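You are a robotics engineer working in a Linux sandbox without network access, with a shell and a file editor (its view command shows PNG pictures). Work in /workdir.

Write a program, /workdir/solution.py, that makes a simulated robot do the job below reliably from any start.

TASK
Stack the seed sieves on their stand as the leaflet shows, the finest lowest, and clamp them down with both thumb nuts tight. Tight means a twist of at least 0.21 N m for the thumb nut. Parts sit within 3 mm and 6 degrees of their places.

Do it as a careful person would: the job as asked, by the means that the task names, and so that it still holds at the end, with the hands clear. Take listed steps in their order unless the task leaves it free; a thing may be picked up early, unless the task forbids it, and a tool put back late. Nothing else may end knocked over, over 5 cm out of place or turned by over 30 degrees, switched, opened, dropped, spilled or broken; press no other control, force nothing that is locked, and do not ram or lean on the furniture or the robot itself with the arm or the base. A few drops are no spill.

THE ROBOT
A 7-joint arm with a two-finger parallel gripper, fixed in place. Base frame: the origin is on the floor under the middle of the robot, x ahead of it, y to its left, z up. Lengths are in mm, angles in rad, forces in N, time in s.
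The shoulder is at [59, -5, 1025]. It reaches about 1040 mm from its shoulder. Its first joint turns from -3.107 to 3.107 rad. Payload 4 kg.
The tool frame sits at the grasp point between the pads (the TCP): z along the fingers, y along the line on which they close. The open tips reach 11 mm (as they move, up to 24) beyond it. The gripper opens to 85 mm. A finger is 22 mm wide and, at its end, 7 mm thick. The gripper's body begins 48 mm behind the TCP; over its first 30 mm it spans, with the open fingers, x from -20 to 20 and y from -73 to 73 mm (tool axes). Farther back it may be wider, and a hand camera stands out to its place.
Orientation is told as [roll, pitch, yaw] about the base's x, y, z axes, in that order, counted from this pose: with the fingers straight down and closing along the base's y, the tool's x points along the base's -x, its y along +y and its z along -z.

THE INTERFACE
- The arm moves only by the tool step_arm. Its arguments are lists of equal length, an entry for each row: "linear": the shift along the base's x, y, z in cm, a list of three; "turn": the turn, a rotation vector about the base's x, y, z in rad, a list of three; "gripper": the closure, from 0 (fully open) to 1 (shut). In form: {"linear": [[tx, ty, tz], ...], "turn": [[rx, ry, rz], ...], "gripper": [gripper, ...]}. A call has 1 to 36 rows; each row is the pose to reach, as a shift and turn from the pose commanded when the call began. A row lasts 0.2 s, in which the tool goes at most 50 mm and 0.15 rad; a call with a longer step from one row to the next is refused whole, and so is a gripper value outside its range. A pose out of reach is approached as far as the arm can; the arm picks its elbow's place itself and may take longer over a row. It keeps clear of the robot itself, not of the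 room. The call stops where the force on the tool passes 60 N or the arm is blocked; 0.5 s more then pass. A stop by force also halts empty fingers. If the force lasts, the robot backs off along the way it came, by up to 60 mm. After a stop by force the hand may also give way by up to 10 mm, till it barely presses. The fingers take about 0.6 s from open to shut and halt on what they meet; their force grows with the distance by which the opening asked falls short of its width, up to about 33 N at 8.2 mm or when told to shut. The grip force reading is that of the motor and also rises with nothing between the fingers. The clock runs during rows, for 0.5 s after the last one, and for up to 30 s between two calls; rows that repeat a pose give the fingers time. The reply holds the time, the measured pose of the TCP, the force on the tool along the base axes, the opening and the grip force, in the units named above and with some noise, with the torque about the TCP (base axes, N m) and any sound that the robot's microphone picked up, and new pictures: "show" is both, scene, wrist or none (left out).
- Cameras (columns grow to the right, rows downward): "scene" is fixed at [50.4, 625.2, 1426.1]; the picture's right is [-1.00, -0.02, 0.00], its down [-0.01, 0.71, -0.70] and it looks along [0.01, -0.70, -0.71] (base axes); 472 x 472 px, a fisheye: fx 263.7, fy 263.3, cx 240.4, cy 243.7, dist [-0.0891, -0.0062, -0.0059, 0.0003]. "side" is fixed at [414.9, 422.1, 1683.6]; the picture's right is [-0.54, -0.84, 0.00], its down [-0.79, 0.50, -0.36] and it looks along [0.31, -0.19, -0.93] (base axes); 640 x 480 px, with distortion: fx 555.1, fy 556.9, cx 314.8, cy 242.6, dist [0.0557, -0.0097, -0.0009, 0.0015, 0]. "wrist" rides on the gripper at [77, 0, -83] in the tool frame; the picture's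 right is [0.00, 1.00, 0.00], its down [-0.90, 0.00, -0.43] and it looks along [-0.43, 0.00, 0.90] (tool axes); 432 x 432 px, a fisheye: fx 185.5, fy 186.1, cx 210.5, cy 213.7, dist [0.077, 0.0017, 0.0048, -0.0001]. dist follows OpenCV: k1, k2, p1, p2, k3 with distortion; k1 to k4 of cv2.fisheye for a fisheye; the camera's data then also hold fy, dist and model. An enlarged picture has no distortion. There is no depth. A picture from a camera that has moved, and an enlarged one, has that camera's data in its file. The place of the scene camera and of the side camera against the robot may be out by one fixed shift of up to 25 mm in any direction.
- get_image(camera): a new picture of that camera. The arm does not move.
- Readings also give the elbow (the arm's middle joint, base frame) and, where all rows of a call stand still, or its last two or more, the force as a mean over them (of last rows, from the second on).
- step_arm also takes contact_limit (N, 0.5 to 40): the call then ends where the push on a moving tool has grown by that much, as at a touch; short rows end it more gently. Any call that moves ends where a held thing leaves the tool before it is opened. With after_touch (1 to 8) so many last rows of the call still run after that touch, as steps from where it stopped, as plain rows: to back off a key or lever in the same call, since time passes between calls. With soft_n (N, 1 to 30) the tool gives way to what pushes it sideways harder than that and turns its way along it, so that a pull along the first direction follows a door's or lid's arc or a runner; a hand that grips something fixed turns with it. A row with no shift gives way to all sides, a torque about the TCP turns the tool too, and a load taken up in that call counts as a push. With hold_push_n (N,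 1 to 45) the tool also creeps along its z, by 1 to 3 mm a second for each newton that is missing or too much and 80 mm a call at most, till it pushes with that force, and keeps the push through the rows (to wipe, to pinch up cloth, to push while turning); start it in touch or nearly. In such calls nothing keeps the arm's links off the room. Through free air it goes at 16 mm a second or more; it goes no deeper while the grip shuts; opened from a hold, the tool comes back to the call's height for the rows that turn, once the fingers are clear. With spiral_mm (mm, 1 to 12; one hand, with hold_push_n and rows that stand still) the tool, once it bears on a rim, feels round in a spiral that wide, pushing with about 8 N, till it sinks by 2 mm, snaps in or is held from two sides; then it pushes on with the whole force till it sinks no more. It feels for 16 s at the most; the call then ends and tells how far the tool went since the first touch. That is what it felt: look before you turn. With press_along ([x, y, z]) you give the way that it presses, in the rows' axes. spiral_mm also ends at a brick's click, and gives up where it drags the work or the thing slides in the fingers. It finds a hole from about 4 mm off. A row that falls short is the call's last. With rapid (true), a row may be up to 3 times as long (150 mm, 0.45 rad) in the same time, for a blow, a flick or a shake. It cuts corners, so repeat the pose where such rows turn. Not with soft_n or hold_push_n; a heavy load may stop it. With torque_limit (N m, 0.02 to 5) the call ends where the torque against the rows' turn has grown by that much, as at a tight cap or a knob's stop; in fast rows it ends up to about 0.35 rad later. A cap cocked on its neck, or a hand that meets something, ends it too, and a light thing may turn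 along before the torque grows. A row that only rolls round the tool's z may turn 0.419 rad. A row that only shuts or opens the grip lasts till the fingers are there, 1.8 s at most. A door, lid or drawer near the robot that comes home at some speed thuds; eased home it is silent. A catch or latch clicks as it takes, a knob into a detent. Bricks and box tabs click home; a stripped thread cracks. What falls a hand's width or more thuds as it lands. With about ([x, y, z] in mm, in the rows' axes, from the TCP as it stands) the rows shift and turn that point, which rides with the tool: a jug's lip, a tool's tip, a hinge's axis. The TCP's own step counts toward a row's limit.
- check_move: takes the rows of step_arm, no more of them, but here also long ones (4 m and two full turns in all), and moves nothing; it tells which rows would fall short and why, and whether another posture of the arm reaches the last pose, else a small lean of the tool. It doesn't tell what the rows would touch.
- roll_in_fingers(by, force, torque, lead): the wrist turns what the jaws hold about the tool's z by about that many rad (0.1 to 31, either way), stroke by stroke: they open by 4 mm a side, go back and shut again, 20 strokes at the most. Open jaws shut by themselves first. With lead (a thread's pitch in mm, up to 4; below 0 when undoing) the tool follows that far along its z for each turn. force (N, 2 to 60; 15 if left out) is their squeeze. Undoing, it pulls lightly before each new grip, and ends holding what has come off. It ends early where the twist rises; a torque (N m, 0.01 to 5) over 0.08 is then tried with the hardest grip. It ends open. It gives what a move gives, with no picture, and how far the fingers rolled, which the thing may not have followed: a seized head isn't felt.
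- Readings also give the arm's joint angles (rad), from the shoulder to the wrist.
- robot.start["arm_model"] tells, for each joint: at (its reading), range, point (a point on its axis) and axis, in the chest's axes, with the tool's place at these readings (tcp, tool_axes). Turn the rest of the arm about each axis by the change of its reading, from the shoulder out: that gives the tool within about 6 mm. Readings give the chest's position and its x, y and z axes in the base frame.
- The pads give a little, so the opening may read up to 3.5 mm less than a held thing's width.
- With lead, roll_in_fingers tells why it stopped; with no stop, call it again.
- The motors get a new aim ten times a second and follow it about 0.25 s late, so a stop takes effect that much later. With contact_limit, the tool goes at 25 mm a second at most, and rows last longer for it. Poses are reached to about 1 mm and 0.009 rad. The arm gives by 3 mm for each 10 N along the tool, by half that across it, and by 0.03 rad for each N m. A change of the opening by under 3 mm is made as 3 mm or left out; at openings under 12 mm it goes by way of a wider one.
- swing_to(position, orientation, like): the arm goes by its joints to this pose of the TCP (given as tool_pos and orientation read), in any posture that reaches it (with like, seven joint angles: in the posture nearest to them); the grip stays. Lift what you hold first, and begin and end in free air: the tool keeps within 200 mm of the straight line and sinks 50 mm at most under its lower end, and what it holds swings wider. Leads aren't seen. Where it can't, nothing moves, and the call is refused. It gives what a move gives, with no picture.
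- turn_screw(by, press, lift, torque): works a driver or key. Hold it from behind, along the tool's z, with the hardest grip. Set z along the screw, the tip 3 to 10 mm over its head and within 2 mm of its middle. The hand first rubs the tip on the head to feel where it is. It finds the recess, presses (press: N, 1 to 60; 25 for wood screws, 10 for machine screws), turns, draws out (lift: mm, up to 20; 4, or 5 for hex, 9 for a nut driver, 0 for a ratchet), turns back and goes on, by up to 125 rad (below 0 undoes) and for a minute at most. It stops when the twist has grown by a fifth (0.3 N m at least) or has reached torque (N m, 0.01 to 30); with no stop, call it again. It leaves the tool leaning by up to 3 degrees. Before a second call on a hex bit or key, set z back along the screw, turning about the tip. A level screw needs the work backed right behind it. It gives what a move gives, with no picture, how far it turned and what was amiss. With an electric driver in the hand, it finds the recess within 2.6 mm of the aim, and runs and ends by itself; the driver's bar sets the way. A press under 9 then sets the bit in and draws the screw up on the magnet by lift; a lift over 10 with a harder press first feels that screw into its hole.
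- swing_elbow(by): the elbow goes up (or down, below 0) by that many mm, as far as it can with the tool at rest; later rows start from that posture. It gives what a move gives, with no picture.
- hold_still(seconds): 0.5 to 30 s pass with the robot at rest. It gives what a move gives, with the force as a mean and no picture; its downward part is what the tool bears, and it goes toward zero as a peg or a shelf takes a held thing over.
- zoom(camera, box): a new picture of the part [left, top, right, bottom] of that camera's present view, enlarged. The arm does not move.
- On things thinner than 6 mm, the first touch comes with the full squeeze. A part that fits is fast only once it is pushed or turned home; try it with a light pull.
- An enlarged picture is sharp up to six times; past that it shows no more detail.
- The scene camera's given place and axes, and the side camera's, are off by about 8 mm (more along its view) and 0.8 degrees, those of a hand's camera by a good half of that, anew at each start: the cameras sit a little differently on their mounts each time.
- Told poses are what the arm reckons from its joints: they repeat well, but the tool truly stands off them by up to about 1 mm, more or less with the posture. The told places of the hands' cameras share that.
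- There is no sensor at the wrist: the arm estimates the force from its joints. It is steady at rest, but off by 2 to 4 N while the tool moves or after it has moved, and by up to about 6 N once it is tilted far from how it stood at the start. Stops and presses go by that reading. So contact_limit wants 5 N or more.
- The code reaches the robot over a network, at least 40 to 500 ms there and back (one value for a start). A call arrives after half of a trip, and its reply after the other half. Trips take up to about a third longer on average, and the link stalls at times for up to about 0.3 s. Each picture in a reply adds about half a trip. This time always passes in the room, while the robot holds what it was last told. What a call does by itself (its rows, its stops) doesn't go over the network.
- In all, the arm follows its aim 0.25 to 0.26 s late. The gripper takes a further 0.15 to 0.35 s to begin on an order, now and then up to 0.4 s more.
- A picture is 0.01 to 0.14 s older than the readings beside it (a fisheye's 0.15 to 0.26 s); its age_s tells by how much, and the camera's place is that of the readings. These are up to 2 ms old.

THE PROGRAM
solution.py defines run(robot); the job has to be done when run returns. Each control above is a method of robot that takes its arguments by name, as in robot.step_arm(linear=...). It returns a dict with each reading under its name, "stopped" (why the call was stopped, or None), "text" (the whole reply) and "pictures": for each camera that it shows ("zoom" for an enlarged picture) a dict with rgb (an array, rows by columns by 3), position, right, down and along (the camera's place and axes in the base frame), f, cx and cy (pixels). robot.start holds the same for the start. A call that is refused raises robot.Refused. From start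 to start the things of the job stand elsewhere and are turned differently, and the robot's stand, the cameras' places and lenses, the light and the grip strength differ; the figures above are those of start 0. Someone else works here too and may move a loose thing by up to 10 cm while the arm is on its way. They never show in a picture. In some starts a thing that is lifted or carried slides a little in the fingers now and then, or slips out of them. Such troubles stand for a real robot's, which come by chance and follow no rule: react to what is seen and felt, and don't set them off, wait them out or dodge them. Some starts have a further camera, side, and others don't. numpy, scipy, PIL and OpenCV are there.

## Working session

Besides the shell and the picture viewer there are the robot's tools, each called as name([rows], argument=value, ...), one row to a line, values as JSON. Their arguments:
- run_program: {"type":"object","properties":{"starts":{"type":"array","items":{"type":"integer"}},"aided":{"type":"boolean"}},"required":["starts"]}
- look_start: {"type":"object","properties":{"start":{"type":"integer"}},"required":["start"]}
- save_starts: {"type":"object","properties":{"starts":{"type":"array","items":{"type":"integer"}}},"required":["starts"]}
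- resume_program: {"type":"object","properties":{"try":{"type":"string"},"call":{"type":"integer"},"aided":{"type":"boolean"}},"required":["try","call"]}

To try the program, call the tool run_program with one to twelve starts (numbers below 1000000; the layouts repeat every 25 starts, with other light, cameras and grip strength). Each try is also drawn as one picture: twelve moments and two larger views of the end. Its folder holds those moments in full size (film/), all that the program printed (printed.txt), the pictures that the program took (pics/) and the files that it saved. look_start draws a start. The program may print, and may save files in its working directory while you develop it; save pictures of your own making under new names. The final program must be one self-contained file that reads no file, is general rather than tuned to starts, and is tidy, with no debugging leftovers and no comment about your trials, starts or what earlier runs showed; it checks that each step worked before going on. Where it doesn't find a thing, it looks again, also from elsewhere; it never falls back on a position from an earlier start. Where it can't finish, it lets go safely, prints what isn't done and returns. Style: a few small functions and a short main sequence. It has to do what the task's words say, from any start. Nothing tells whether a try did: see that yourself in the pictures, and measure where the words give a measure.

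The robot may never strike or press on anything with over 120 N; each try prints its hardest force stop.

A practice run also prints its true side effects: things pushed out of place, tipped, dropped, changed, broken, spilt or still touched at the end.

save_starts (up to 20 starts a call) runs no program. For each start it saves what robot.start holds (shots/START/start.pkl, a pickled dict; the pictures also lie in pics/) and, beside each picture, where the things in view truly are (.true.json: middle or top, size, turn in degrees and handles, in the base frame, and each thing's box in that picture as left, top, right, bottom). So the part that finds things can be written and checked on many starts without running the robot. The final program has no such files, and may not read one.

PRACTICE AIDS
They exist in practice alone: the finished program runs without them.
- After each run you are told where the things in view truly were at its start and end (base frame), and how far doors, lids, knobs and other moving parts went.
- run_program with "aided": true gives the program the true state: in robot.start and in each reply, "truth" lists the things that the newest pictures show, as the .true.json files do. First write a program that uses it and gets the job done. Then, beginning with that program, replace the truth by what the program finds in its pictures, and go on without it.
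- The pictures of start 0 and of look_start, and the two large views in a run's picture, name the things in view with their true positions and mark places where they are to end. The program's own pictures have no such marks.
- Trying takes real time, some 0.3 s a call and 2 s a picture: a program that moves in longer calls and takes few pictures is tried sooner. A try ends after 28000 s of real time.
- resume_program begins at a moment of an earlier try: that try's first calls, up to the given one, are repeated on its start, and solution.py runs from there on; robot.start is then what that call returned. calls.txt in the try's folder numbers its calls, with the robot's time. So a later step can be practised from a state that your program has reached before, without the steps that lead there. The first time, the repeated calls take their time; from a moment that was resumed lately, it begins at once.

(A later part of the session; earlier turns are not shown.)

```bash
cd /workdir; ls; ls src dev; cat src/a_base.py src/b_shapes.py
```

```text
dev
pics
runs
shots
solution.py
src
start0
tab.py
dev:
c1.py
c2.py
c3.py
c4.pkl
c4.py
c5.py
c6.py
cal.pkl
collect.py
data.py
he7.npy
he7b.npy
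lib.py
load.py
mont.py
proto.py
rec.py
t1.py
t2.py
t3.py
t4.py

src:
a_base.py
b_shapes.py
c_see.py
d_find.py
"""Stack the seed sieves on their stand and clamp them down with both thumb nuts.

Everything is found with the hand camera, by fitting the edges of known shapes to its pictures.
Poses are 4x4 matrices in the base frame. Lengths are in mm, angles in rad.
"""
from functools import lru_cache
from itertools import product

import cv2
import numpy as np
from numpy.linalg import inv, norm
from scipy import ndimage
from scipy.optimize import differential_evolution, least_squares
from scipy.spatial.transform import Rotation


class Trouble(Exception):
    """A step did not work."""


# ---------------------------------------------------------------- poses

def frame(shift=(0, 0, 0), turn=(0, 0, 0)):
    """The pose with this shift and rotation vector; rows of them give a stack of poses."""
    pose = np.zeros(np.broadcast_shapes(np.shape(shift), np.shape(turn))[:-1] + (4, 4))
    pose[..., :3, :3] = Rotation.from_rotvec(turn).as_matrix()
    pose[..., :3, 3], pose[..., 3, 3] = shift, 1
    return pose


def apply(pose, points):
    return np.asarray(points) @ pose[:3, :3].T + pose[:3, 3]


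def wrap(angle):
    return (angle + np.pi) % (2 * np.pi) - np.pi


def distance(a, b):
    return norm(a[:3, 3] - b[:3, 3])


def tilt(pose):
    """How far the pose's z axis is from the vertical."""
    return np.arccos(min(1, abs(pose[2, 2])))


def tool_frame(position, yaw, lean=(0, 0, 0)):
    """Fingers down, the camera's side towards `yaw`, then leant by a level rotation vector."""
    return frame(position, lean) @ frame(turn=(0, 0, yaw)) @ np.diag([1., -1, -1, 1])


def yaw_and_lean(tool):
    lean = np.array([tool[1, 2], -tool[0, 2], 0]) / np.sinc(tilt(tool) / np.pi)
    side = apply(frame(turn=-lean), tool[:3, 0])
    return np.arctan2(side[1], side[0]), lean


# ---------------------------------------------------------------- shapes

class Box:
    """A solid between limits along x, y and z."""

    def __init__(self, *limits):
        self.low, self.high = np.sort(np.array(limits, float)).T

    def contains(self, points):
        return ((points > self.low + .1) & (points < self.high - .1)).all(-1)

    def grid(self, steps):
        """Points on the solid's faces."""
        axes = [np.linspace(a, b, int((b - a) / s) + 2) for a, b, s in zip(self.low, self.high, steps)]
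        points = np.stack(np.meshgrid(*axes), -1).reshape(-1, 3)
        return points[((points == self.low) | (points == self.high)).any(1)]

    def surface(self, step):
        return self.grid([step] * 3)

    def outline(self, eye):
        return np.zeros((0, 2, 3))


class Tube(Box):
    """A solid between two radii and two heights, round an upright axis at x."""

    def __init__(self, radii, heights, x=0):
        super().__init__(radii, (-3.2, 3.2), heights)
        self.axis = np.array([x, 0., 0])

    def contains(self, points):
        x, y, z = np.moveaxis(points - self.axis, -1, 0)
        radius = np.hypot(x, y)
        return (radius >= self.low[0]) & (radius < self.high[0] - .1) & (z > self.low[2] + .1) & (z < self.high[2] - .1)

    def surface(self, step):
        radius, angle, z = self.grid([step, step / self.high[0], step]).T
        return np.c_[radius * np.cos(angle), radius * np.sin(angle), z] + self.axis

    def outline(self, eye):
        """The two straight flanks that it shows to an eye."""
        x, y, _ = eye - self.axis
        radius, length = self.high[0], self.high[2] - self.low[2]
        if np.hypot(x, y) < radius + 10 or length < 10:
            return super().outline(eye)
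        angles = np.arctan2(y, x) + np.arccos(radius / np.hypot(x, y)) * np.array([-1, 1])
        feet = np.c_[radius * np.cos(angles), radius * np.sin(angles), [self.low[2]] * 2] + self.axis
        return np.concatenate([line(foot, foot + [0, 0, length], 8) for foot in feet])


def line(start, end, count):
    """An edge, as pairs of a point on it and a point a little further along."""
    share = (np.arange(count)[:, None, None] + [[.5], [.51]]) / count
    return np.add(start, share * np.subtract(end, start))


def circle(radius, z, count, x=0):
    angle = line([0], [2 * np.pi], count)[..., 0]
    return np.stack([x + radius * np.cos(angle), radius * np.sin(angle), z + 0 * angle], -1)


def rectangle(x, y, z, along, across):
    corners = [(x, y, z), (-x, y, z), (-x, -y, z), (x, -y, z)]
    return np.concatenate([line(corners[i - 1], corners[i], along if i % 2 else across) for i in range(4)])


def tilts(*angles, ways=8):
    """Upright, and tipped by each of these angles in all directions."""
    ways = np.arange(ways) * 2 * np.pi / ways
    return [frame()] + [frame(turn=(a * np.cos(w), a * np.sin(w), 0)) for a in angles for w in ways]


def yaws(count):
    return [frame(turn=(0, 0, np.pi * i / count)) for i in range(count)]


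class Shape:
    """A thing's solids, the edges that show in pictures, the ways it may lie and the doubt of a first find."""

    def __init__(self, solids, edges, lies=(), doubt=(3, 3, 3, .15, .15, .001)):
        self.solids, self.edges, self.lies, self.doubt = solids, np.concatenate(edges), lies, np.array(doubt)
        self.points = np.concatenate([solid.surface(3) for solid in solids])
        self.size = norm(self.points, axis=1).max()


RIM = [circle(29, 15, 48), circle(26.85, 15, 48)]
PAN = Shape([Tube((25.9, 29), (-14, 15)), Tube((0, 28), (-15, -11))], RIM + [circle(25.9, -11, 24)], tilts(.3))
SIEVE = Shape([Tube((25.9, 29), (-9, 15)), Tube((0, 25.5), (-15, -7))], RIM + [circle(29, -9, 32)], tilts(.3))
LID = Shape([Tube((0, 28.9), (-6, -2.1)), Tube((0, 25.5), (-12, -6)), Tube((0, 12.9), (-2.1, 11))],
            [circle(12, 12, 36), circle(12.9, -.8, 24), circle(28.9, -2.1, 40)], tilts(.3))
NUT = Shape([Tube((4.2, 13.7), (-4.4, 8)), Tube((4.2, 9), (-8, -4.4))],
            [circle(13.75, 8, 36), circle(4.2, 8, 28), circle(13.7, -4.4, 28)], tilts(.5, .9, ways=12), (3, 3, 3, .25, .25, .001))
BAR = Shape([Box((-72, 72), (-11.7, 11.7), (-6, 6))],
            [rectangle(72, 11.7, z, 20, 6) for z in (-6, 6)] + [circle(5.1, z, 16, x) for x in (-56, 56) for z in (-6, 6)],
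            [yaw @ frame(turn=lie) for yaw in yaws(45) for lie in ((0, 0, 0), (0, .28, 0), (0, -.28, 0), (.5, 0, 0), (-.5, 0, 0))],
            (5, 3, 4, .25, .12, .04))
STUDS = (-56, 56)
STAND = Shape([Box((-74.5, 74.5), (-49.5, 49.5), (0, 16)), Tube((31.7, 36), (16, 22.5))]
              + [Tube(radii, heights, x) for x in STUDS for radii, heights in (((0, 7), (16, 161)), ((0, 4), (161, 184)))],
              [rectangle(74.5, 49.5, 16, 14, 10), circle(31.7, 22.5, 32), circle(29.7, 16, 32)]
              + [circle(radius, z, 24, x) for x in STUDS for radius, z in ((7, 161), (3.03, 185))],
              yaws(45), (3, 3, 2, .001, .001, .04))
BOARD = Shape([Box((-270, 270), (-155, 155), (-8, 0))] + [Box((x - 4, x + 4), (75, 125), (0, 10)) for x in (-35, 35)],
              [rectangle(270, 155, -1, 50, 30)], doubt=(10, 10, 15, .001, .001, .02))


def fingertip(opening):
    """How far the fingertips reach beyond the tool's centre point."""
    return np.sqrt(57 ** 2 - (opening / 2 - 6) ** 2) - 33


def hand_solids(opening):
    """The hand in the tool frame; the last solid is the camera."""
    pad, tip, link = opening / 2, fingertip(opening), 62 + .15 * opening
    fingers = [Box((-x, x), (side * pad, side * (pad + y)), (tip - back, tip - front)) for side in (-1, 1)
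               for x, y, back, front in ((11, 7, 37, 0), (11, 11, 42, 6), (20, 32, 64, 42))]
    return fingers + [Box((-20, 20), (-link, link), (-100, -45)), Tube((0, 37.5), (-220, -100)),
                      Box((-55, -32), (-18, 18), (-117, -80)), Box((35, 77), (-45, 45), (-163, -140)),
                      Box((35, 98), (-15, 15), (-123, -80))]
```

```bash
cd /workdir; cat src/c_see.py src/d_find.py
```

```text
# ---------------------------------------------------------------- seeing

def camera_frame(picture):
    axes = np.c_[picture['right'], picture['down'], picture['along']]
    return frame(picture['position'], Rotation.from_matrix(axes).as_rotvec())


def sample(image, pixels):
    """The image's values at rows of pixel positions; 0 outside it."""
    return cv2.remap(image, np.ascontiguousarray(pixels, np.float32), None, cv2.INTER_LINEAR)


def edge_field(image, faint=60):
    """Each pixel's edge as a vector of twice its normal's angle, with a length that levels off at 1."""
    x, y = (cv2.Sobel(np.log(image + 25), -1, *order, scale=16) for order in ((1, 0), (0, 1)))
    field = np.dstack([(x * x - y * y).sum(-1), (2 * x * y).sum(-1)])
    return field / (np.hypot(field[..., :1], field[..., 1:]) + faint)


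class View:
    """An enlarged picture of the hand camera, and where the tool was when it was taken."""

    def __init__(self, picture, arm):
        self.arm, self.hand = arm, hand_solids(arm.width)[:-1]
        self.tool = camera_frame(picture) @ inv(arm.told_mount)
        self.focal, self.centre = picture['f'], np.array([picture['cx'], picture['cy']])
        self.image = cv2.GaussianBlur(picture['rgb'].astype(np.float32), (0, 0), .7)
        self.field = edge_field(self.image)

    @property
    def camera(self):
        return self.tool @ self.arm.mount

    def project(self, points):
        seen = apply(inv(self.camera), points)
        return seen[..., :2] / np.maximum(seen[..., 2:], 1) * self.focal + self.centre

    def frames(self, pixels):
        return ((pixels > 3) & (pixels < np.array(self.image.shape[1::-1]) - 4)).all(-1)

    def free(self):
        """A mask of the pixels that the hand does not cover."""
        size = np.array(self.image.shape[1::-1])
        pixels = (np.mgrid[:24, :24].T.reshape(-1, 2) + .5) * size / 24
        ends = apply(self.camera, np.c_[(pixels - self.centre) / self.focal, np.ones(len(pixels))] * 160)
        clear = in_sight(ends, self.camera[:3, 3], [(self.hand, self.tool)])
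        return cv2.resize(clear.reshape(24, 24).astype(np.uint8), size, interpolation=cv2.INTER_NEAREST)

    def trace(self, edges):
        """Where edges lie in the picture, and their normals there."""
        pixels = self.project(edges)
        normals = (pixels[..., 1, ::-1] - pixels[..., 0, ::-1]) * [1, -1]
        return pixels[..., 0, :], normals / (norm(normals, axis=-1, keepdims=True) + 1e-12)

    def scale(self, point):
        """Pixels per mm at a point."""
        return self.focal / max(1, apply(inv(self.camera), point)[2])

    def visible(self, shape, pose, others=()):
        """The shape's edges that lie in the picture and are hidden neither by itself, the hand nor other things."""
        eye = self.camera[:3, 3]
        edges = np.concatenate([shape.edges] + [solid.outline(apply(inv(pose), eye)) for solid in shape.solids])
        edges = edges[self.frames(self.project(apply(pose, edges[:, 0])))]
        blockers = [(shape.solids, pose), (self.hand, self.tool)] + [(other.solids, at) for other, at in others]
        return edges[in_sight(apply(pose, edges[:, 0]), eye, blockers)]

    def match(self, edges, reach):
        """For each edge point the nearest strong edge within `reach` pixels, its normal, and whether there is one."""
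        pixels, normals = self.trace(edges)
        offsets = np.arange(-reach - 1, reach + 1.1, .5)
        across = pixels[:, None] + offsets[:, None] * normals[:, None]
        colours = sample(self.image, across)
        slope = norm(colours[:, 2:] - colours[:, :-2], axis=-1)
        aligned = agreement(sample(self.field, across[:, 2:-2]), normals[:, None])
        before, peak, after = slope[:, :-2], slope[:, 1:-1], slope[:, 2:]
        worth = (peak >= before) & (peak > after) & (aligned > .25) & self.frames(across[:, 2:-2])
        worth = worth * np.sqrt(peak) * np.exp(-(offsets[2:-2] / reach) ** 2)
        best = np.arange(len(edges)), worth.argmax(1)
        fraction = (after - before)[best] / (2 * peak - before - after + 1e-6)[best] / 4
        return pixels + (offsets[2:-2][best[1]] + fraction.clip(-.25, .25))[:, None] * normals, normals, worth[best] > 0


def agreement(field, normals):
    x, y = normals[..., 0], normals[..., 1]
    return field[..., 0] * (x * x - y * y) + field[..., 1] * 2 * x * y


def in_sight(points, eye, blockers):
    """Which points the eye sees past these solids."""
    rays = eye - points
    steps = np.r_[np.geomspace(.6, 20, 12), np.arange(24, 420, 5)][:, None] / norm(rays, axis=1)[:, None, None]
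    path = points[:, None] + np.minimum(steps, 1) * rays[:, None]
    clear = np.ones(len(points), bool)
    for solids, pose in blockers:
        local = apply(inv(pose), path)
        for solid in solids:
            clear &= ~solid.contains(local).any(1)
    return clear


def shown(shape, pose, views, others):
    pairs = [(view, view.visible(shape, pose, others)) for view in views]
    return [(view, edges) for view, edges in pairs if len(edges) > 5]


def search(shape, pose, views, spread, others):
    """Random search, coarse to fine, for the pose near this one whose edges lie best on those in the views."""
    pairs, random = shown(shape, pose, views, others), np.random.default_rng(0)
    mean, scatter = np.zeros(6), np.diag(spread ** 2)
    widest = max(spread[:3].max(), spread[3:].max() * shape.size / 2)
    for blur in np.geomspace(widest / 2.5, .3, 9):
        steps = random.multivariate_normal(mean, scatter, 250)
        poses = pose @ frame(steps[:, :3], steps[:, 3:])
        scores = np.zeros(len(steps))
        for view, edges in pairs:
            sigma = np.clip(blur * view.scale(pose[:3, 3]), .5, 25)
            field = cv2.GaussianBlur(view.field, (0, 0), sigma) * np.hypot(sigma, 1.5)
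            moved = edges.reshape(-1, 3) @ poses[:, :3, :3].transpose(0, 2, 1) + poses[:, None, :3, 3]
            pixels, normals = view.trace(moved.reshape(len(steps), -1, 2, 3))
            scores += agreement(sample(field, pixels), normals).sum(1)
        best = steps[np.argsort(-scores)[:25]]
        mean, scatter = best.mean(0), np.cov(best.T) + scatter * .1
    return pose @ frame(mean[:3], mean[3:])


def polish(shape, pose, views, spread, others):
    """Fit the pose to the nearest edges; also gives the share of the visible edges that were found."""
    pairs, step = shown(shape, pose, views, others), np.zeros(6)
    if not pairs:
        return pose, 0

    def misses(step):
        at = pose @ frame(step[:3], step[3:])
        return np.concatenate([((view.project(apply(at, edges[:, 0])) - pixels) * normals).sum(1)[found]
                               for (view, edges), (pixels, normals, found) in zip(pairs, matches)] + [step / spread])

    for reach in (4, 3, 2.5, 2):
        matches = [view.match(apply(pose @ frame(step[:3], step[3:]), edges), reach) for view, edges in pairs]
        step = least_squares(misses, step, x_scale=spread, loss='soft_l1', f_scale=.5, max_nfev=8).x
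    return pose @ frame(step[:3], step[3:]), np.sum(np.abs(misses(step)[:-6]) < 1.2) / sum(len(e) for _, e in pairs)


def locate(shape, guess, views, spread, others=()):
    """The shape's pose near a guess and how well it fits (0 to 1); spread is the guess's doubt in its own axes."""
    spread = np.array(spread, float)
    return polish(shape, search(shape, guess, views, spread, others), views, spread, others)


def level(pose):
    """The pose made upright, with its x axis over where it was."""
    return frame(pose[:3, 3], (0, 0, np.arctan2(pose[1, 0], pose[0, 0])))


def recognise(shape, guess, views, others=()):
    """Like locate, for a loose part: where the fit is poor, other tilts are tried too."""
    best = locate(shape, guess, views, shape.doubt, others)
    for lie in tilts(.5, .9):
        if best[1] < .7:
            best = max(best, locate(shape, level(guess) @ lie, views, shape.doubt, others), key=lambda fit: fit[1])
    return best


def fisheye_pixels(lens, points):
    """Where points in the camera's frame lie in its whole picture."""
    off = np.hypot(points[..., :1], points[..., 1:2]) + 1e-9
    angle = np.arctan2(off, points[..., 2:])
    bent = angle * np.polyval([*lens['dist'][::-1], 1], angle ** 2)
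    return points[..., :2] / off * bent * [lens['f'], lens['fy']] + [lens['cx'], lens['cy']]


def match_board(picture):
    """The board in a whole picture, as wood with green mat around it; its y points away from the robot."""
    red, green, _ = cv2.GaussianBlur(picture['rgb'].astype(np.float32), (0, 0), 1).transpose(2, 0, 1)
    greenness = np.clip(10 * (green - red) / (green + red + 30), -.5, 1)
    camera = camera_frame(picture)
    bands = np.concatenate([rectangle(270 + x, 155 + y, 0, 14, 6)[:, 0] for x, y in ((6, 8), (8, 28), (-8, -8), (-30, -30))])

    def poses(u, v, depth, yaw):
        return frame(camera[:3, 3] + np.c_[u * depth, v * depth, -depth], np.c_[0 * yaw, 0 * yaw, yaw])

    def misfit(values):
        seen = inv(camera) @ poses(*values)
        found = sample(greenness, fisheye_pixels(picture, bands @ seen[:, :3, :3].transpose(0, 2, 1) + seen[:, None, :3, 3]))
        outside, inside = np.split(found, 2, axis=1)
        return np.maximum(inside, 0).mean(1) - outside.mean(1) + .3 * inside.mean(1)

    best = differential_evolution(misfit, [(-1, 1), (-1, 1), (300, 750), (-1, 3.2)], strategy='rand1bin', popsize=100, maxiter=200,
                                  seed=0, polish=False, vectorized=True, updating='deferred')
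    board = poses(*best.x)[0]
    return board @ frame(turn=(0, 0, np.pi * (board[:2, 1] @ board[:2, 3] < 0))), -best.fun


def edge_volume(views, board):
    """The edges that the views agree on, in level slices over the board."""
    shape = np.round((VOLUME[1] - VOLUME[0]) / CELL).astype(int) + 1
    total, count = np.zeros((*shape[::-1], 2), np.float32), np.zeros(shape[::-1], np.float32)
    for (view, free), level in product([(view, view.free()) for view in views], range(shape[2])):
        lens = np.c_[np.eye(3, 2) * view.focal, [*view.centre, 1]]
        plane = (inv(view.camera) @ board @ frame(VOLUME[0] + [0, 0, level * CELL[2]]))[:3, [0, 1, 3]]
        warp = dict(M=lens @ plane * [*CELL[:2], 1], dsize=shape[:2].tolist(), flags=cv2.INTER_LINEAR | cv2.WARP_INVERSE_MAP)
        seen = cv2.erode(cv2.warpPerspective(free, **warp), None)
        left, top, width, height = cv2.boundingRect(seen)
        if width:
            part = np.s_[top:top + height, left:left + width]
            total[level][part] += edge_field(cv2.warpPerspective(view.image, **warp)[part], 150) * seen[part][..., None]
            count[level] += seen
    return ndimage.gaussian_filter(total / np.maximum(count, 1)[..., None], (0, .7, .7, 0))


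def candidates(shape, volume, board, count):
    """The poses on or beside the board in which the shape's edges match the volume best."""
    pad = 60
    volume = np.pad(volume, ((0, 0), (pad, pad), (pad, pad), (0, 0))).transpose(3, 0, 1, 2).copy()
    rows, columns = np.array(volume.shape[2:]) - 2 * pad
    best, which, poses = np.zeros((rows, columns), np.float32), np.zeros((rows, columns), int), []
    for lie in shape.lies:
        edges = apply(lie, shape.edges)
        edges = edges[in_sight(edges[:, 0], np.array([0, 0, 1e4]), [(shape.solids, lie)])][::2]
        angles = 2 * np.arctan2(*(edges[:, 1] - edges[:, 0]).T[1::-1])
        for ground in GROUNDS:
            height = ground - apply(lie, shape.points)[:, 2].min()
            cells = np.round((edges[:, 0] + [0, 0, height - VOLUME[0, 2]]) / CELL).astype(int) + [pad, pad, 0]
            score = np.zeros_like(best)
            for (x, y, z), angle in zip(cells, angles):
                if z < volume.shape[1]:
                    window = volume[:, z, y:y + rows, x:x + columns]
                    score -= window[0] * np.float32(np.cos(angle) / len(cells)) + window[1] * np.float32(np.sin(angle) / len(cells))
            which[score > best] = len(poses)
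            best = np.maximum(best, score)
            poses.append(frame((0, 0, height)) @ lie)
    peaks = np.argwhere((best == ndimage.maximum_filter(best, 15)) & (best > 0))
    peaks = sorted(map(tuple, peaks), key=lambda peak: -best[peak])[:count]
    return [(board @ frame([*(VOLUME[0, :2] + CELL[:2] * peak[::-1]), 0]) @ poses[which[peak]], best[peak]) for peak in peaks]


MAT = (572, 412)
VOLUME = np.array([(-330., -230, -9), (330, 240, 48)])
CELL = np.array([1.5, 1.5, 3])
GROUNDS = (-8, 0, 10)
```

```bash
cd /workdir; cat dev/collect.py dev/rec.py dev/c1.py dev/c4.py dev/lib.py dev/data.py
```

```text
import numpy as np, cv2
from scipy.spatial.transform import Rotation as Rot
inv=np.linalg.inv
def frame(position=(0,0,0), turn=(0,0,0)):
    T=np.eye(4); T[:3,3]=position; T[:3,:3]=Rot.from_rotvec(turn).as_matrix(); return T
def apply(T,P): return np.asarray(P)@T[:3,:3].T+T[:3,3]
def wrap(a): return (a+np.pi)%(2*np.pi)-np.pi
def tool_frame(position,yaw,lean=(0,0,0)):
    return frame(position,lean)@frame(turn=(0,0,yaw))@np.diag([1.,-1,-1,1])
def yaw_and_lean(T):
    z=T[:3,2]; lean=np.array([z[1],-z[0],0])/np.sinc(np.arccos(np.clip(-z[2],-1,1))/np.pi)
    x=frame(turn=-lean)[:3,:3]@T[:3,0]
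    return np.arctan2(x[1],x[0]),lean
def cam_frame(p):
    T=frame(p['position']); T[:3,:3]=Rot.from_matrix(np.c_[p['right'],p['down'],p['along']]).as_matrix(); return T
class Arm:
    def __init__(s,robot):
        s.robot=robot; s.opening=85.; s.read(robot.start)
        s.shoulder=np.add(robot.start['chest position'],[*robot.start['arm_model']['point'][0][:2],0])
        s.lens=robot.start['pictures']['wrist']; s.mount=inv(s.pose)@cam_frame(s.lens)
    def read(s,r):
        s.reply=r; s.pose=frame(r['tool_pos'],Rot.from_euler('xyz',r['orientation']).as_rotvec())@np.diag([-1.,1,-1,1]); return r
    def bearing(s,p): return np.arctan2(p[1]-s.shoulder[1],p[0]-s.shoulder[0])
    def near(s,T):
        w=apply(T,[0,0,-309.5])-s.shoulder; r=np.hypot(*w[:2]); ex=max(0,r-np.sqrt(728**2-w[2]**2))
        return frame(-ex*np.r_[w[:2],0]/r)@T
    def move(s,T,**kw):
        (y0,l0),(y1,l1)=yaw_and_lean(s.pose),yaw_and_lean(T); p0,p1=s.pose[:3,3],T[:3,3]
        b0=s.bearing(p0); j=s.reply['joint angles'][6]
        y0=b0+j+wrap(y0-b0-j); b1=b0+wrap(s.bearing(p1)-b0); y1=b1+wrap(y1-b1)
        n=int(1+max(np.linalg.norm(p1-p0)/40,(abs(y1-y0)+np.linalg.norm(l1-l0))/.13))
        rows=[tool_frame(p0+t*(p1-p0),y0+t*(y1-y0),l0+t*(l1-l0)) for t in np.arange(1,n+1)/n]+[T]
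        for i in range(0,len(rows),22):
            c=rows[i:i+22]
            r=s.read(s.robot.step_arm(linear=[((R[:3,3]-s.pose[:3,3])/10).tolist() for R in c],turn=[Rot.from_matrix(R[:3,:3]@s.pose[:3,:3].T).as_rotvec().tolist() for R in c],gripper=[1-s.opening/85]*len(c),**kw))
        e=np.linalg.norm(s.pose[:3,3]-p1)
        if e>2 or r['stopped']: print('SHORT',e,r['stopped'],r['joint angles'])
    def zoom(s,P,half):
        q=apply(inv(s.pose@s.mount),P); c=s.lens
        K=np.array([[c['f'],0,c['cx']],[0,c['fy'],c['cy']],[0,0,1]])
        uv=cv2.fisheye.projectPoints(q.reshape(1,1,3),np.zeros(3),np.zeros(3),K,np.array(c['dist']))[0].ravel()
        h=max(20,np.arctan(half/np.linalg.norm(q))*c['f']*1.05)
        return s.robot.zoom(camera='wrist',box=np.clip(np.r_[uv-h,uv+h],0,431).astype(int).tolist())['pictures']['zoom']
    def aim(s,eye,yaw,lean=(0,0,0)):
        T=tool_frame((0,0,0),yaw,lean); T[:3,3]=eye-apply(T,s.mount[:3,3]); s.move(s.near(T))
def outward(b,t): return t*np.array([np.sin(b),-np.cos(b),0])
def run(robot):
    import json,glob,pickle
    a=Arm(robot)
    T={}
    for t in robot.start['truth']:
        T[t['name'] if t['name'] not in T else 'nut2']=t
    c=a.lens; rgb=cv2.GaussianBlur(c['rgb'],(0,0),1).astype(float)
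    m=(rgb[...,1]>1.08*rgb[...,0]+4)&(rgb[...,1]>rgb[...,2]); v,u=np.nonzero(m)
    K=np.array([[c['f'],0,c['cx']],[0,c['fy'],c['cy']],[0,0,1]])
    xy=cv2.fisheye.undistortPoints(np.c_[u,v].astype(float)[None],K,np.array(c['dist']))[0]
    C=cam_frame(c); d=np.c_[xy,np.ones(len(xy))]@C[:3,:3].T; P=C[:3,3]+d*((745-C[2,3])/d[:,2:])
    P=P[d[:,2]<-.3]; cells=np.unique((P//20),axis=0)*20; mid=np.median(cells,0); b=a.bearing(mid)
    up=a.pose.copy(); up[2,3]=max(up[2,3],1120); a.move(up)
    p=a.shoulder+[450*np.cos(b),450*np.sin(b),100]
    try:
        a.read(robot.swing_to(position=p.tolist(),orientation=[0,0,float(wrap(b-np.pi))],like=[float(b),.3,0,1.4,0,1.4,0]))
    except robot.Refused as e: print('REFUSED',e)
    for side in (-1,1):
        e=a.shoulder+apply(frame(turn=(0,0,b)),[570,side*70,230]); a.aim(e,b,outward(b,.35))
        robot.get_image(camera='wrist'); a.zoom(e*[1,1,0]+[0,0,745],420)
    r=a.read(robot.step_arm(linear=[[0,0,0]],turn=[[0,0,0]],gripper=[0],show='both'))
    for t in r['truth']:
        if t['name']=='thumb nut':
            if 'thumb nut' in T and np.linalg.norm(np.subtract(T['thumb nut']['centre'],t['centre']))>15: T['nut2']=t
            else: T['thumb nut']=t
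        else: T[t['name']]=t
    st=T['sieve stand']; S=frame(np.array(st['centre'])*[1,1,0]+[0,0,749],(0,0,np.radians(st['yaw'])))
    if 'sieve board' in T: B=frame(np.array(T['sieve board']['centre'])*[1,1,0]+[0,0,749],(0,0,np.radians(T['sieve board']['yaw'])))
    else: print('NO BOARD'); B=frame(S[:3,3],(0,0,-np.pi/2))
    for al,ac in ((-120,-100),(120,-100),(120,40),(-120,40)):
        e=apply(B,[al,ac,400]); b=a.bearing(e); a.aim(e,b,outward(b,.15))
        for x in (-195,0,195):
            for y in (-100,100): a.zoom(apply(B,[x,y,0]),135)
    b=a.bearing(S[:3,3]); y=np.radians(st['yaw'])
    yaws=sorted([wrap(y+np.pi/4+k*np.pi/2-b) for k in range(4)],key=abs)[:3]
    poses=[tool_frame(apply(S,[0,0,240]),b+k) for k in sorted(yaws)]
    for s_ in (-1,1):
        P=tool_frame(apply(S,[0,0,150]),b+yaws[0],s_*.45*np.array([np.cos(b),np.sin(b),0]))@frame((0,0,-130)); poses.append(P)
    for P in poses:
        a.move(a.near(P))
        for q,h in (((56,0,178),28),((-56,0,178),28),((0,0,16),100)): a.zoom(apply(S,q),h)
    for n,t in T.items():
        if n in ('catch pan','blue sieve','green sieve','yellow sieve','red sieve','sieve lid','clamp bar','thumb nut','nut2'):
            c=np.array(t['centre']); b=a.bearing(c); r=np.linalg.norm((c-a.shoulder)[:2])
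            P=tool_frame([c[0],c[1],749+230],b+.6,outward(b,max(0,(r-670)/400))); a.move(a.near(P))
            a.zoom(c,90 if n=='clamp bar' else 50)


class _Rec:
    def __init__(s, robot):
        import pickle
        s._r = robot; s.start = robot.start; s.Refused = robot.Refused; s._p = pickle
        s._f = open('rec.pkl', 'wb'); s.note('start', {}, robot.start)
    def note(s, name, kw, r):
        import cv2
        r = dict(r)
        if r.get('pictures'):
            r['pictures'] = {c: dict(p, rgb=cv2.imencode('.jpg', p['rgb'], [1, 97, cv2.IMWRITE_JPEG_SAMPLING_FACTOR, cv2.IMWRITE_JPEG_SAMPLING_FACTOR_444])[1]) for c, p in r['pictures'].items()}
        s._p.dump((name, kw, r), s._f); s._f.flush()
    def __getattr__(s, name):
        def call(**kw):
            r = getattr(s._r, name)(**kw); s.note(name, kw, r); return r
        return call


_run = run
def run(robot):
    _run(_Rec(robot))
from lib import *
KEY=np.array([(-56,0,185),(56,0,185),(0,0,20)])
def calib(arm,groups,S,rounds=((5,5,5,.02,.02,.04),(1,1,1,.005,.005,.005))):
    for spread in rounds:
        res=[locate(STAND,S,g,spread) for g in groups]
        seen=[apply(inv(g[0].camera)@p,KEY) for g,(p,q) in zip(groups,res)]
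        def f(x):
            M=arm.told_mount@frame(x[:3],x[3:6]); T=S@frame(x[6:9],(0,0,x[9]))
            return np.concatenate([(apply(g[0].tool@M,k)-apply(T,KEY)).ravel() for g,k in zip(groups,seen)]+[x[:6]/[20,20,20,.05,.05,.05]])
        r=least_squares(f,np.zeros(10),loss='soft_l1',f_scale=.5,x_scale='jac'); x=r.x
        arm.mount=arm.told_mount@frame(x[:3],x[3:6]); S=S@frame(x[6:9],(0,0,x[9]))
    return S,[q for p,q in res],np.abs(r.fun[:-6]).reshape(len(groups),-1).max(1),x
if __name__=='__main__':
    out={}
    for s in STARTS:
        D=data(s); arm=FakeArm(D['start']); V=[View(p,arm) for p in D['calib']]; G=[V[i:i+3] for i in range(0,15,3)]
        t=time.time(); S0=stand_truth(s); S,q,e,x=calib(arm,G,S0)
        print(s,rv(inv(S0)@S)[[0,1,2,5]],'he',x[:3],np.degrees(x[3:6]),'q',np.array(q),'err',e,round(time.time()-t,1),flush=True)
        out[s]=(arm.mount,S)
    pickle.dump(out,open('/workdir/dev/cal.pkl','wb'))
from lib import *
cal=pickle.load(open('/workdir/dev/cal.pkl','rb'))
KINDS={'lid':(LID,['sieve lid']),'cup':(SIEVE,['catch pan','blue sieve','green sieve','yellow sieve','red sieve']),'bar':(BAR,['clamp bar']),'nut':(NUT,['thumb nut','nut2'])}
SP={'cup':(2,2,2,.15,.15,.01),'lid':(2,2,2,.15,.15,.01),'nut':(2,2,2,.25,.25,.01),'bar':(6,3,4,.35,.12,.04)}
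def colour(pose,V):
    pts=apply(pose,np.concatenate([circle(r,z,24)[:,0] for r,z in ((28,15),(25.5,9),(25.5,2))])); out=[]
    for v in V:
        px=v.project(pts); ok=v.frames(px)&in_sight(pts,v.camera[:3,3],[(SIEVE.solids,pose),(v.hand,v.tool)])
        if ok.any(): out.append(sample(v.image,px[ok][None])[0])
    c=np.concatenate(out); c=c[c.min(1)<235]
    return np.median(c/(c.sum(1,keepdims=True)+1),0)
def one(s):
    D=data(s); arm=FakeArm(D['start']); arm.mount,S=cal[s]; V=[View(p,arm) for p in D['survey']]; T=truth(s); CL=[View(p,arm) for p in D['close']]
    bx,by,ya=BOARD_[s%25]; B=frame((bx,by,749.5),(0,0,np.radians(ya))); vol=edge_volume(V,B); R=[]; got=[(STAND,S)]
    for k,(shape,names) in KINDS.items():
        n=0; new=[]
        for c,sc in candidates(shape,vol,B,40):
            if any(norm(apply(p,o.points)-c[:3,3],axis=1).min()<12 for o,p in got+new): continue
            VS=[v for v in V if v.frames(v.project(c[:3,3]))]; p,q=(recognise(shape,c,VS,got[:1]) if k in('nut','bar') else locate(shape,c,VS,shape.doubt,got[:1])); n+=1
            d,name=min((norm(p[:3,3]-T[m]['centre']),m) for m in names)
            r=dict(s=s,k=k,sc=sc,q=q,true=d<8,name=name,err=p[:3,3]-T[name]['centre'],tilt=np.degrees(tilt(p)),tt=T[name]['tilt'],pose=p)
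            if d<8:
                new.append((shape,p))
                if k=='cup': r['col']=colour(p,V)
                cl=[v for v in CL if norm(v.project(p[:3,3])-216)<60]
                if cl:
                    p2,q2=recognise(PAN if name=='catch pan' else shape,p,cl[:1],got[:1]); r.update(p2=p2,q2=q2,view=CL.index(cl[0]),tilt2=np.degrees(tilt(p2)),d2=p2[:3,3]-p[:3,3])
            R.append(r)
            if n>=len(names)+1: break
        got+=new
    return R
if __name__=='__main__':
    from multiprocessing import Pool
    cv2.setNumThreads(1)
    R=sum(Pool(2).map(one,STARTS,1),[]); pickle.dump(R,open('/workdir/dev/c4.pkl','wb'))
    for k in KINDS:
        t=[r for r in R if r['k']==k and r['true']]; f=[r for r in R if r['k']==k and not r['true']]
        E=np.array([r['err'] for r in t]); print(k,len(t),'q true min',sorted((round(r['q'],2),r['s']) for r in t)[:4],'false max',sorted((round(r['q'],2),r['s']) for r in f)[-4:])
        print('   err mean',E.mean(0),'sd',E.std(0),'max',np.abs(E).max(0),'tilt err',np.sort([abs(r['tilt']-r['tt']%180) for r in t])[[len(t)//2,-3,-2,-1]])
        t=[r for r in t if 'p2' in r]; E=np.array([r['d2'] for r in t]); print('   close',len(t),sorted((round(r['q2'],2),r['s']) for r in t)[:4],'mean',E.mean(0),'sd',E.std(0),'max',np.abs(E).max(0),'tilt err',np.sort([abs(r['tilt2']-r['tt']%180) for r in t])[[len(t)//2,-3,-2,-1]])
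    for n in []:
        C=np.array([r['col'] for r in R if r['true'] and r['name']==n]); print(n,C.mean(0),C.min(0),C.max(0))
from data import *
import time
for _f in ('a_base','b_shapes','c_see','d_find'): exec(open(f'/workdir/src/{_f}.py').read())
class FakeArm:
    def __init__(s,start):
        s.width=85.; P=frame(start['tool_pos'],Rotation.from_euler('xyz',start['orientation']).as_rotvec())@np.diag([-1.,1,-1,1])
        s.told_mount=inv(P)@camera_frame(start['pictures']['wrist']); s.mount=s.told_mount.copy()
def draw(view,items,k=1):
    im=cv2.resize(np.clip(view.image,0,255).astype(np.uint8)[...,::-1],None,fx=k,fy=k,interpolation=cv2.INTER_CUBIC)
    for shape,pose in items:
        e=view.visible(shape,pose)
        for u in view.project(apply(pose,e[:,0])): cv2.circle(im,tuple(np.int32(((u+.5)*k-.5)*16)),14,(255,0,255),-1,cv2.LINE_AA,4)
    return im
def stand_truth(s):
    t=truth(s)['sieve stand']; return frame([*t['centre'][:2],749],(0,0,np.radians(t['yaw'])))
def rv(T): return np.r_[T[:3,3],np.degrees(Rotation.from_matrix(T[:3,:3]).as_rotvec())]
import sys,json,glob,pickle,os; sys.path[:0]=['/workdir/dev','/workdir/src']
import numpy as np,cv2
from load import load
from mont import mont
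np.set_printoptions(suppress=True,precision=2,linewidth=170)
STARTS=[s for s in range(50,75) if s!=68]
BOARD_={0:(689,240,-90),1:(689,140,-90),2:(639,140,-90),3:(639,140,-90),4:(639,140,-90),5:(583,141,-90),6:(689,40,-90),7:(589,40,-90),8:(739,40,-90),9:(583,89,-91),10:(689,140,-90),11:(651,242,-90),12:(689,90,-90),13:(546,254,-45),14:(689,140,-90),15:(233,-530,-135),16:(539,315,-46),17:(644,139,-89),18:(639,190,-90),19:(639,190,-90),20:(602,40,-90),21:(689,140,-90),22:(685,37,-90),23:(639,190,-90),24:(639,240,-90)}
def truth(s):
    T={}
    for f in glob.glob(f'/workdir/shots/{s%25}/pics/*.true.json'):
        for t in json.load(open(f))['things']:
            n=t['name']
            if n=='thumb nut' and n in T and np.linalg.norm(np.subtract(T[n]['centre'],t['centre']))>5: n='nut2'
            T[n]=t
    return T
def data(s):
    L=load(f'01[45]_start{s}')
    Z=[r['pictures']['zoom'] for n,k,r in L if n=='zoom']; G=[r['pictures']['wrist'] for n,k,r in L if n=='get_image']
    return dict(start=L[0][2],wide=Z[:2],fish=G,survey=Z[2:26],calib=Z[26:41],close=Z[41:])
```

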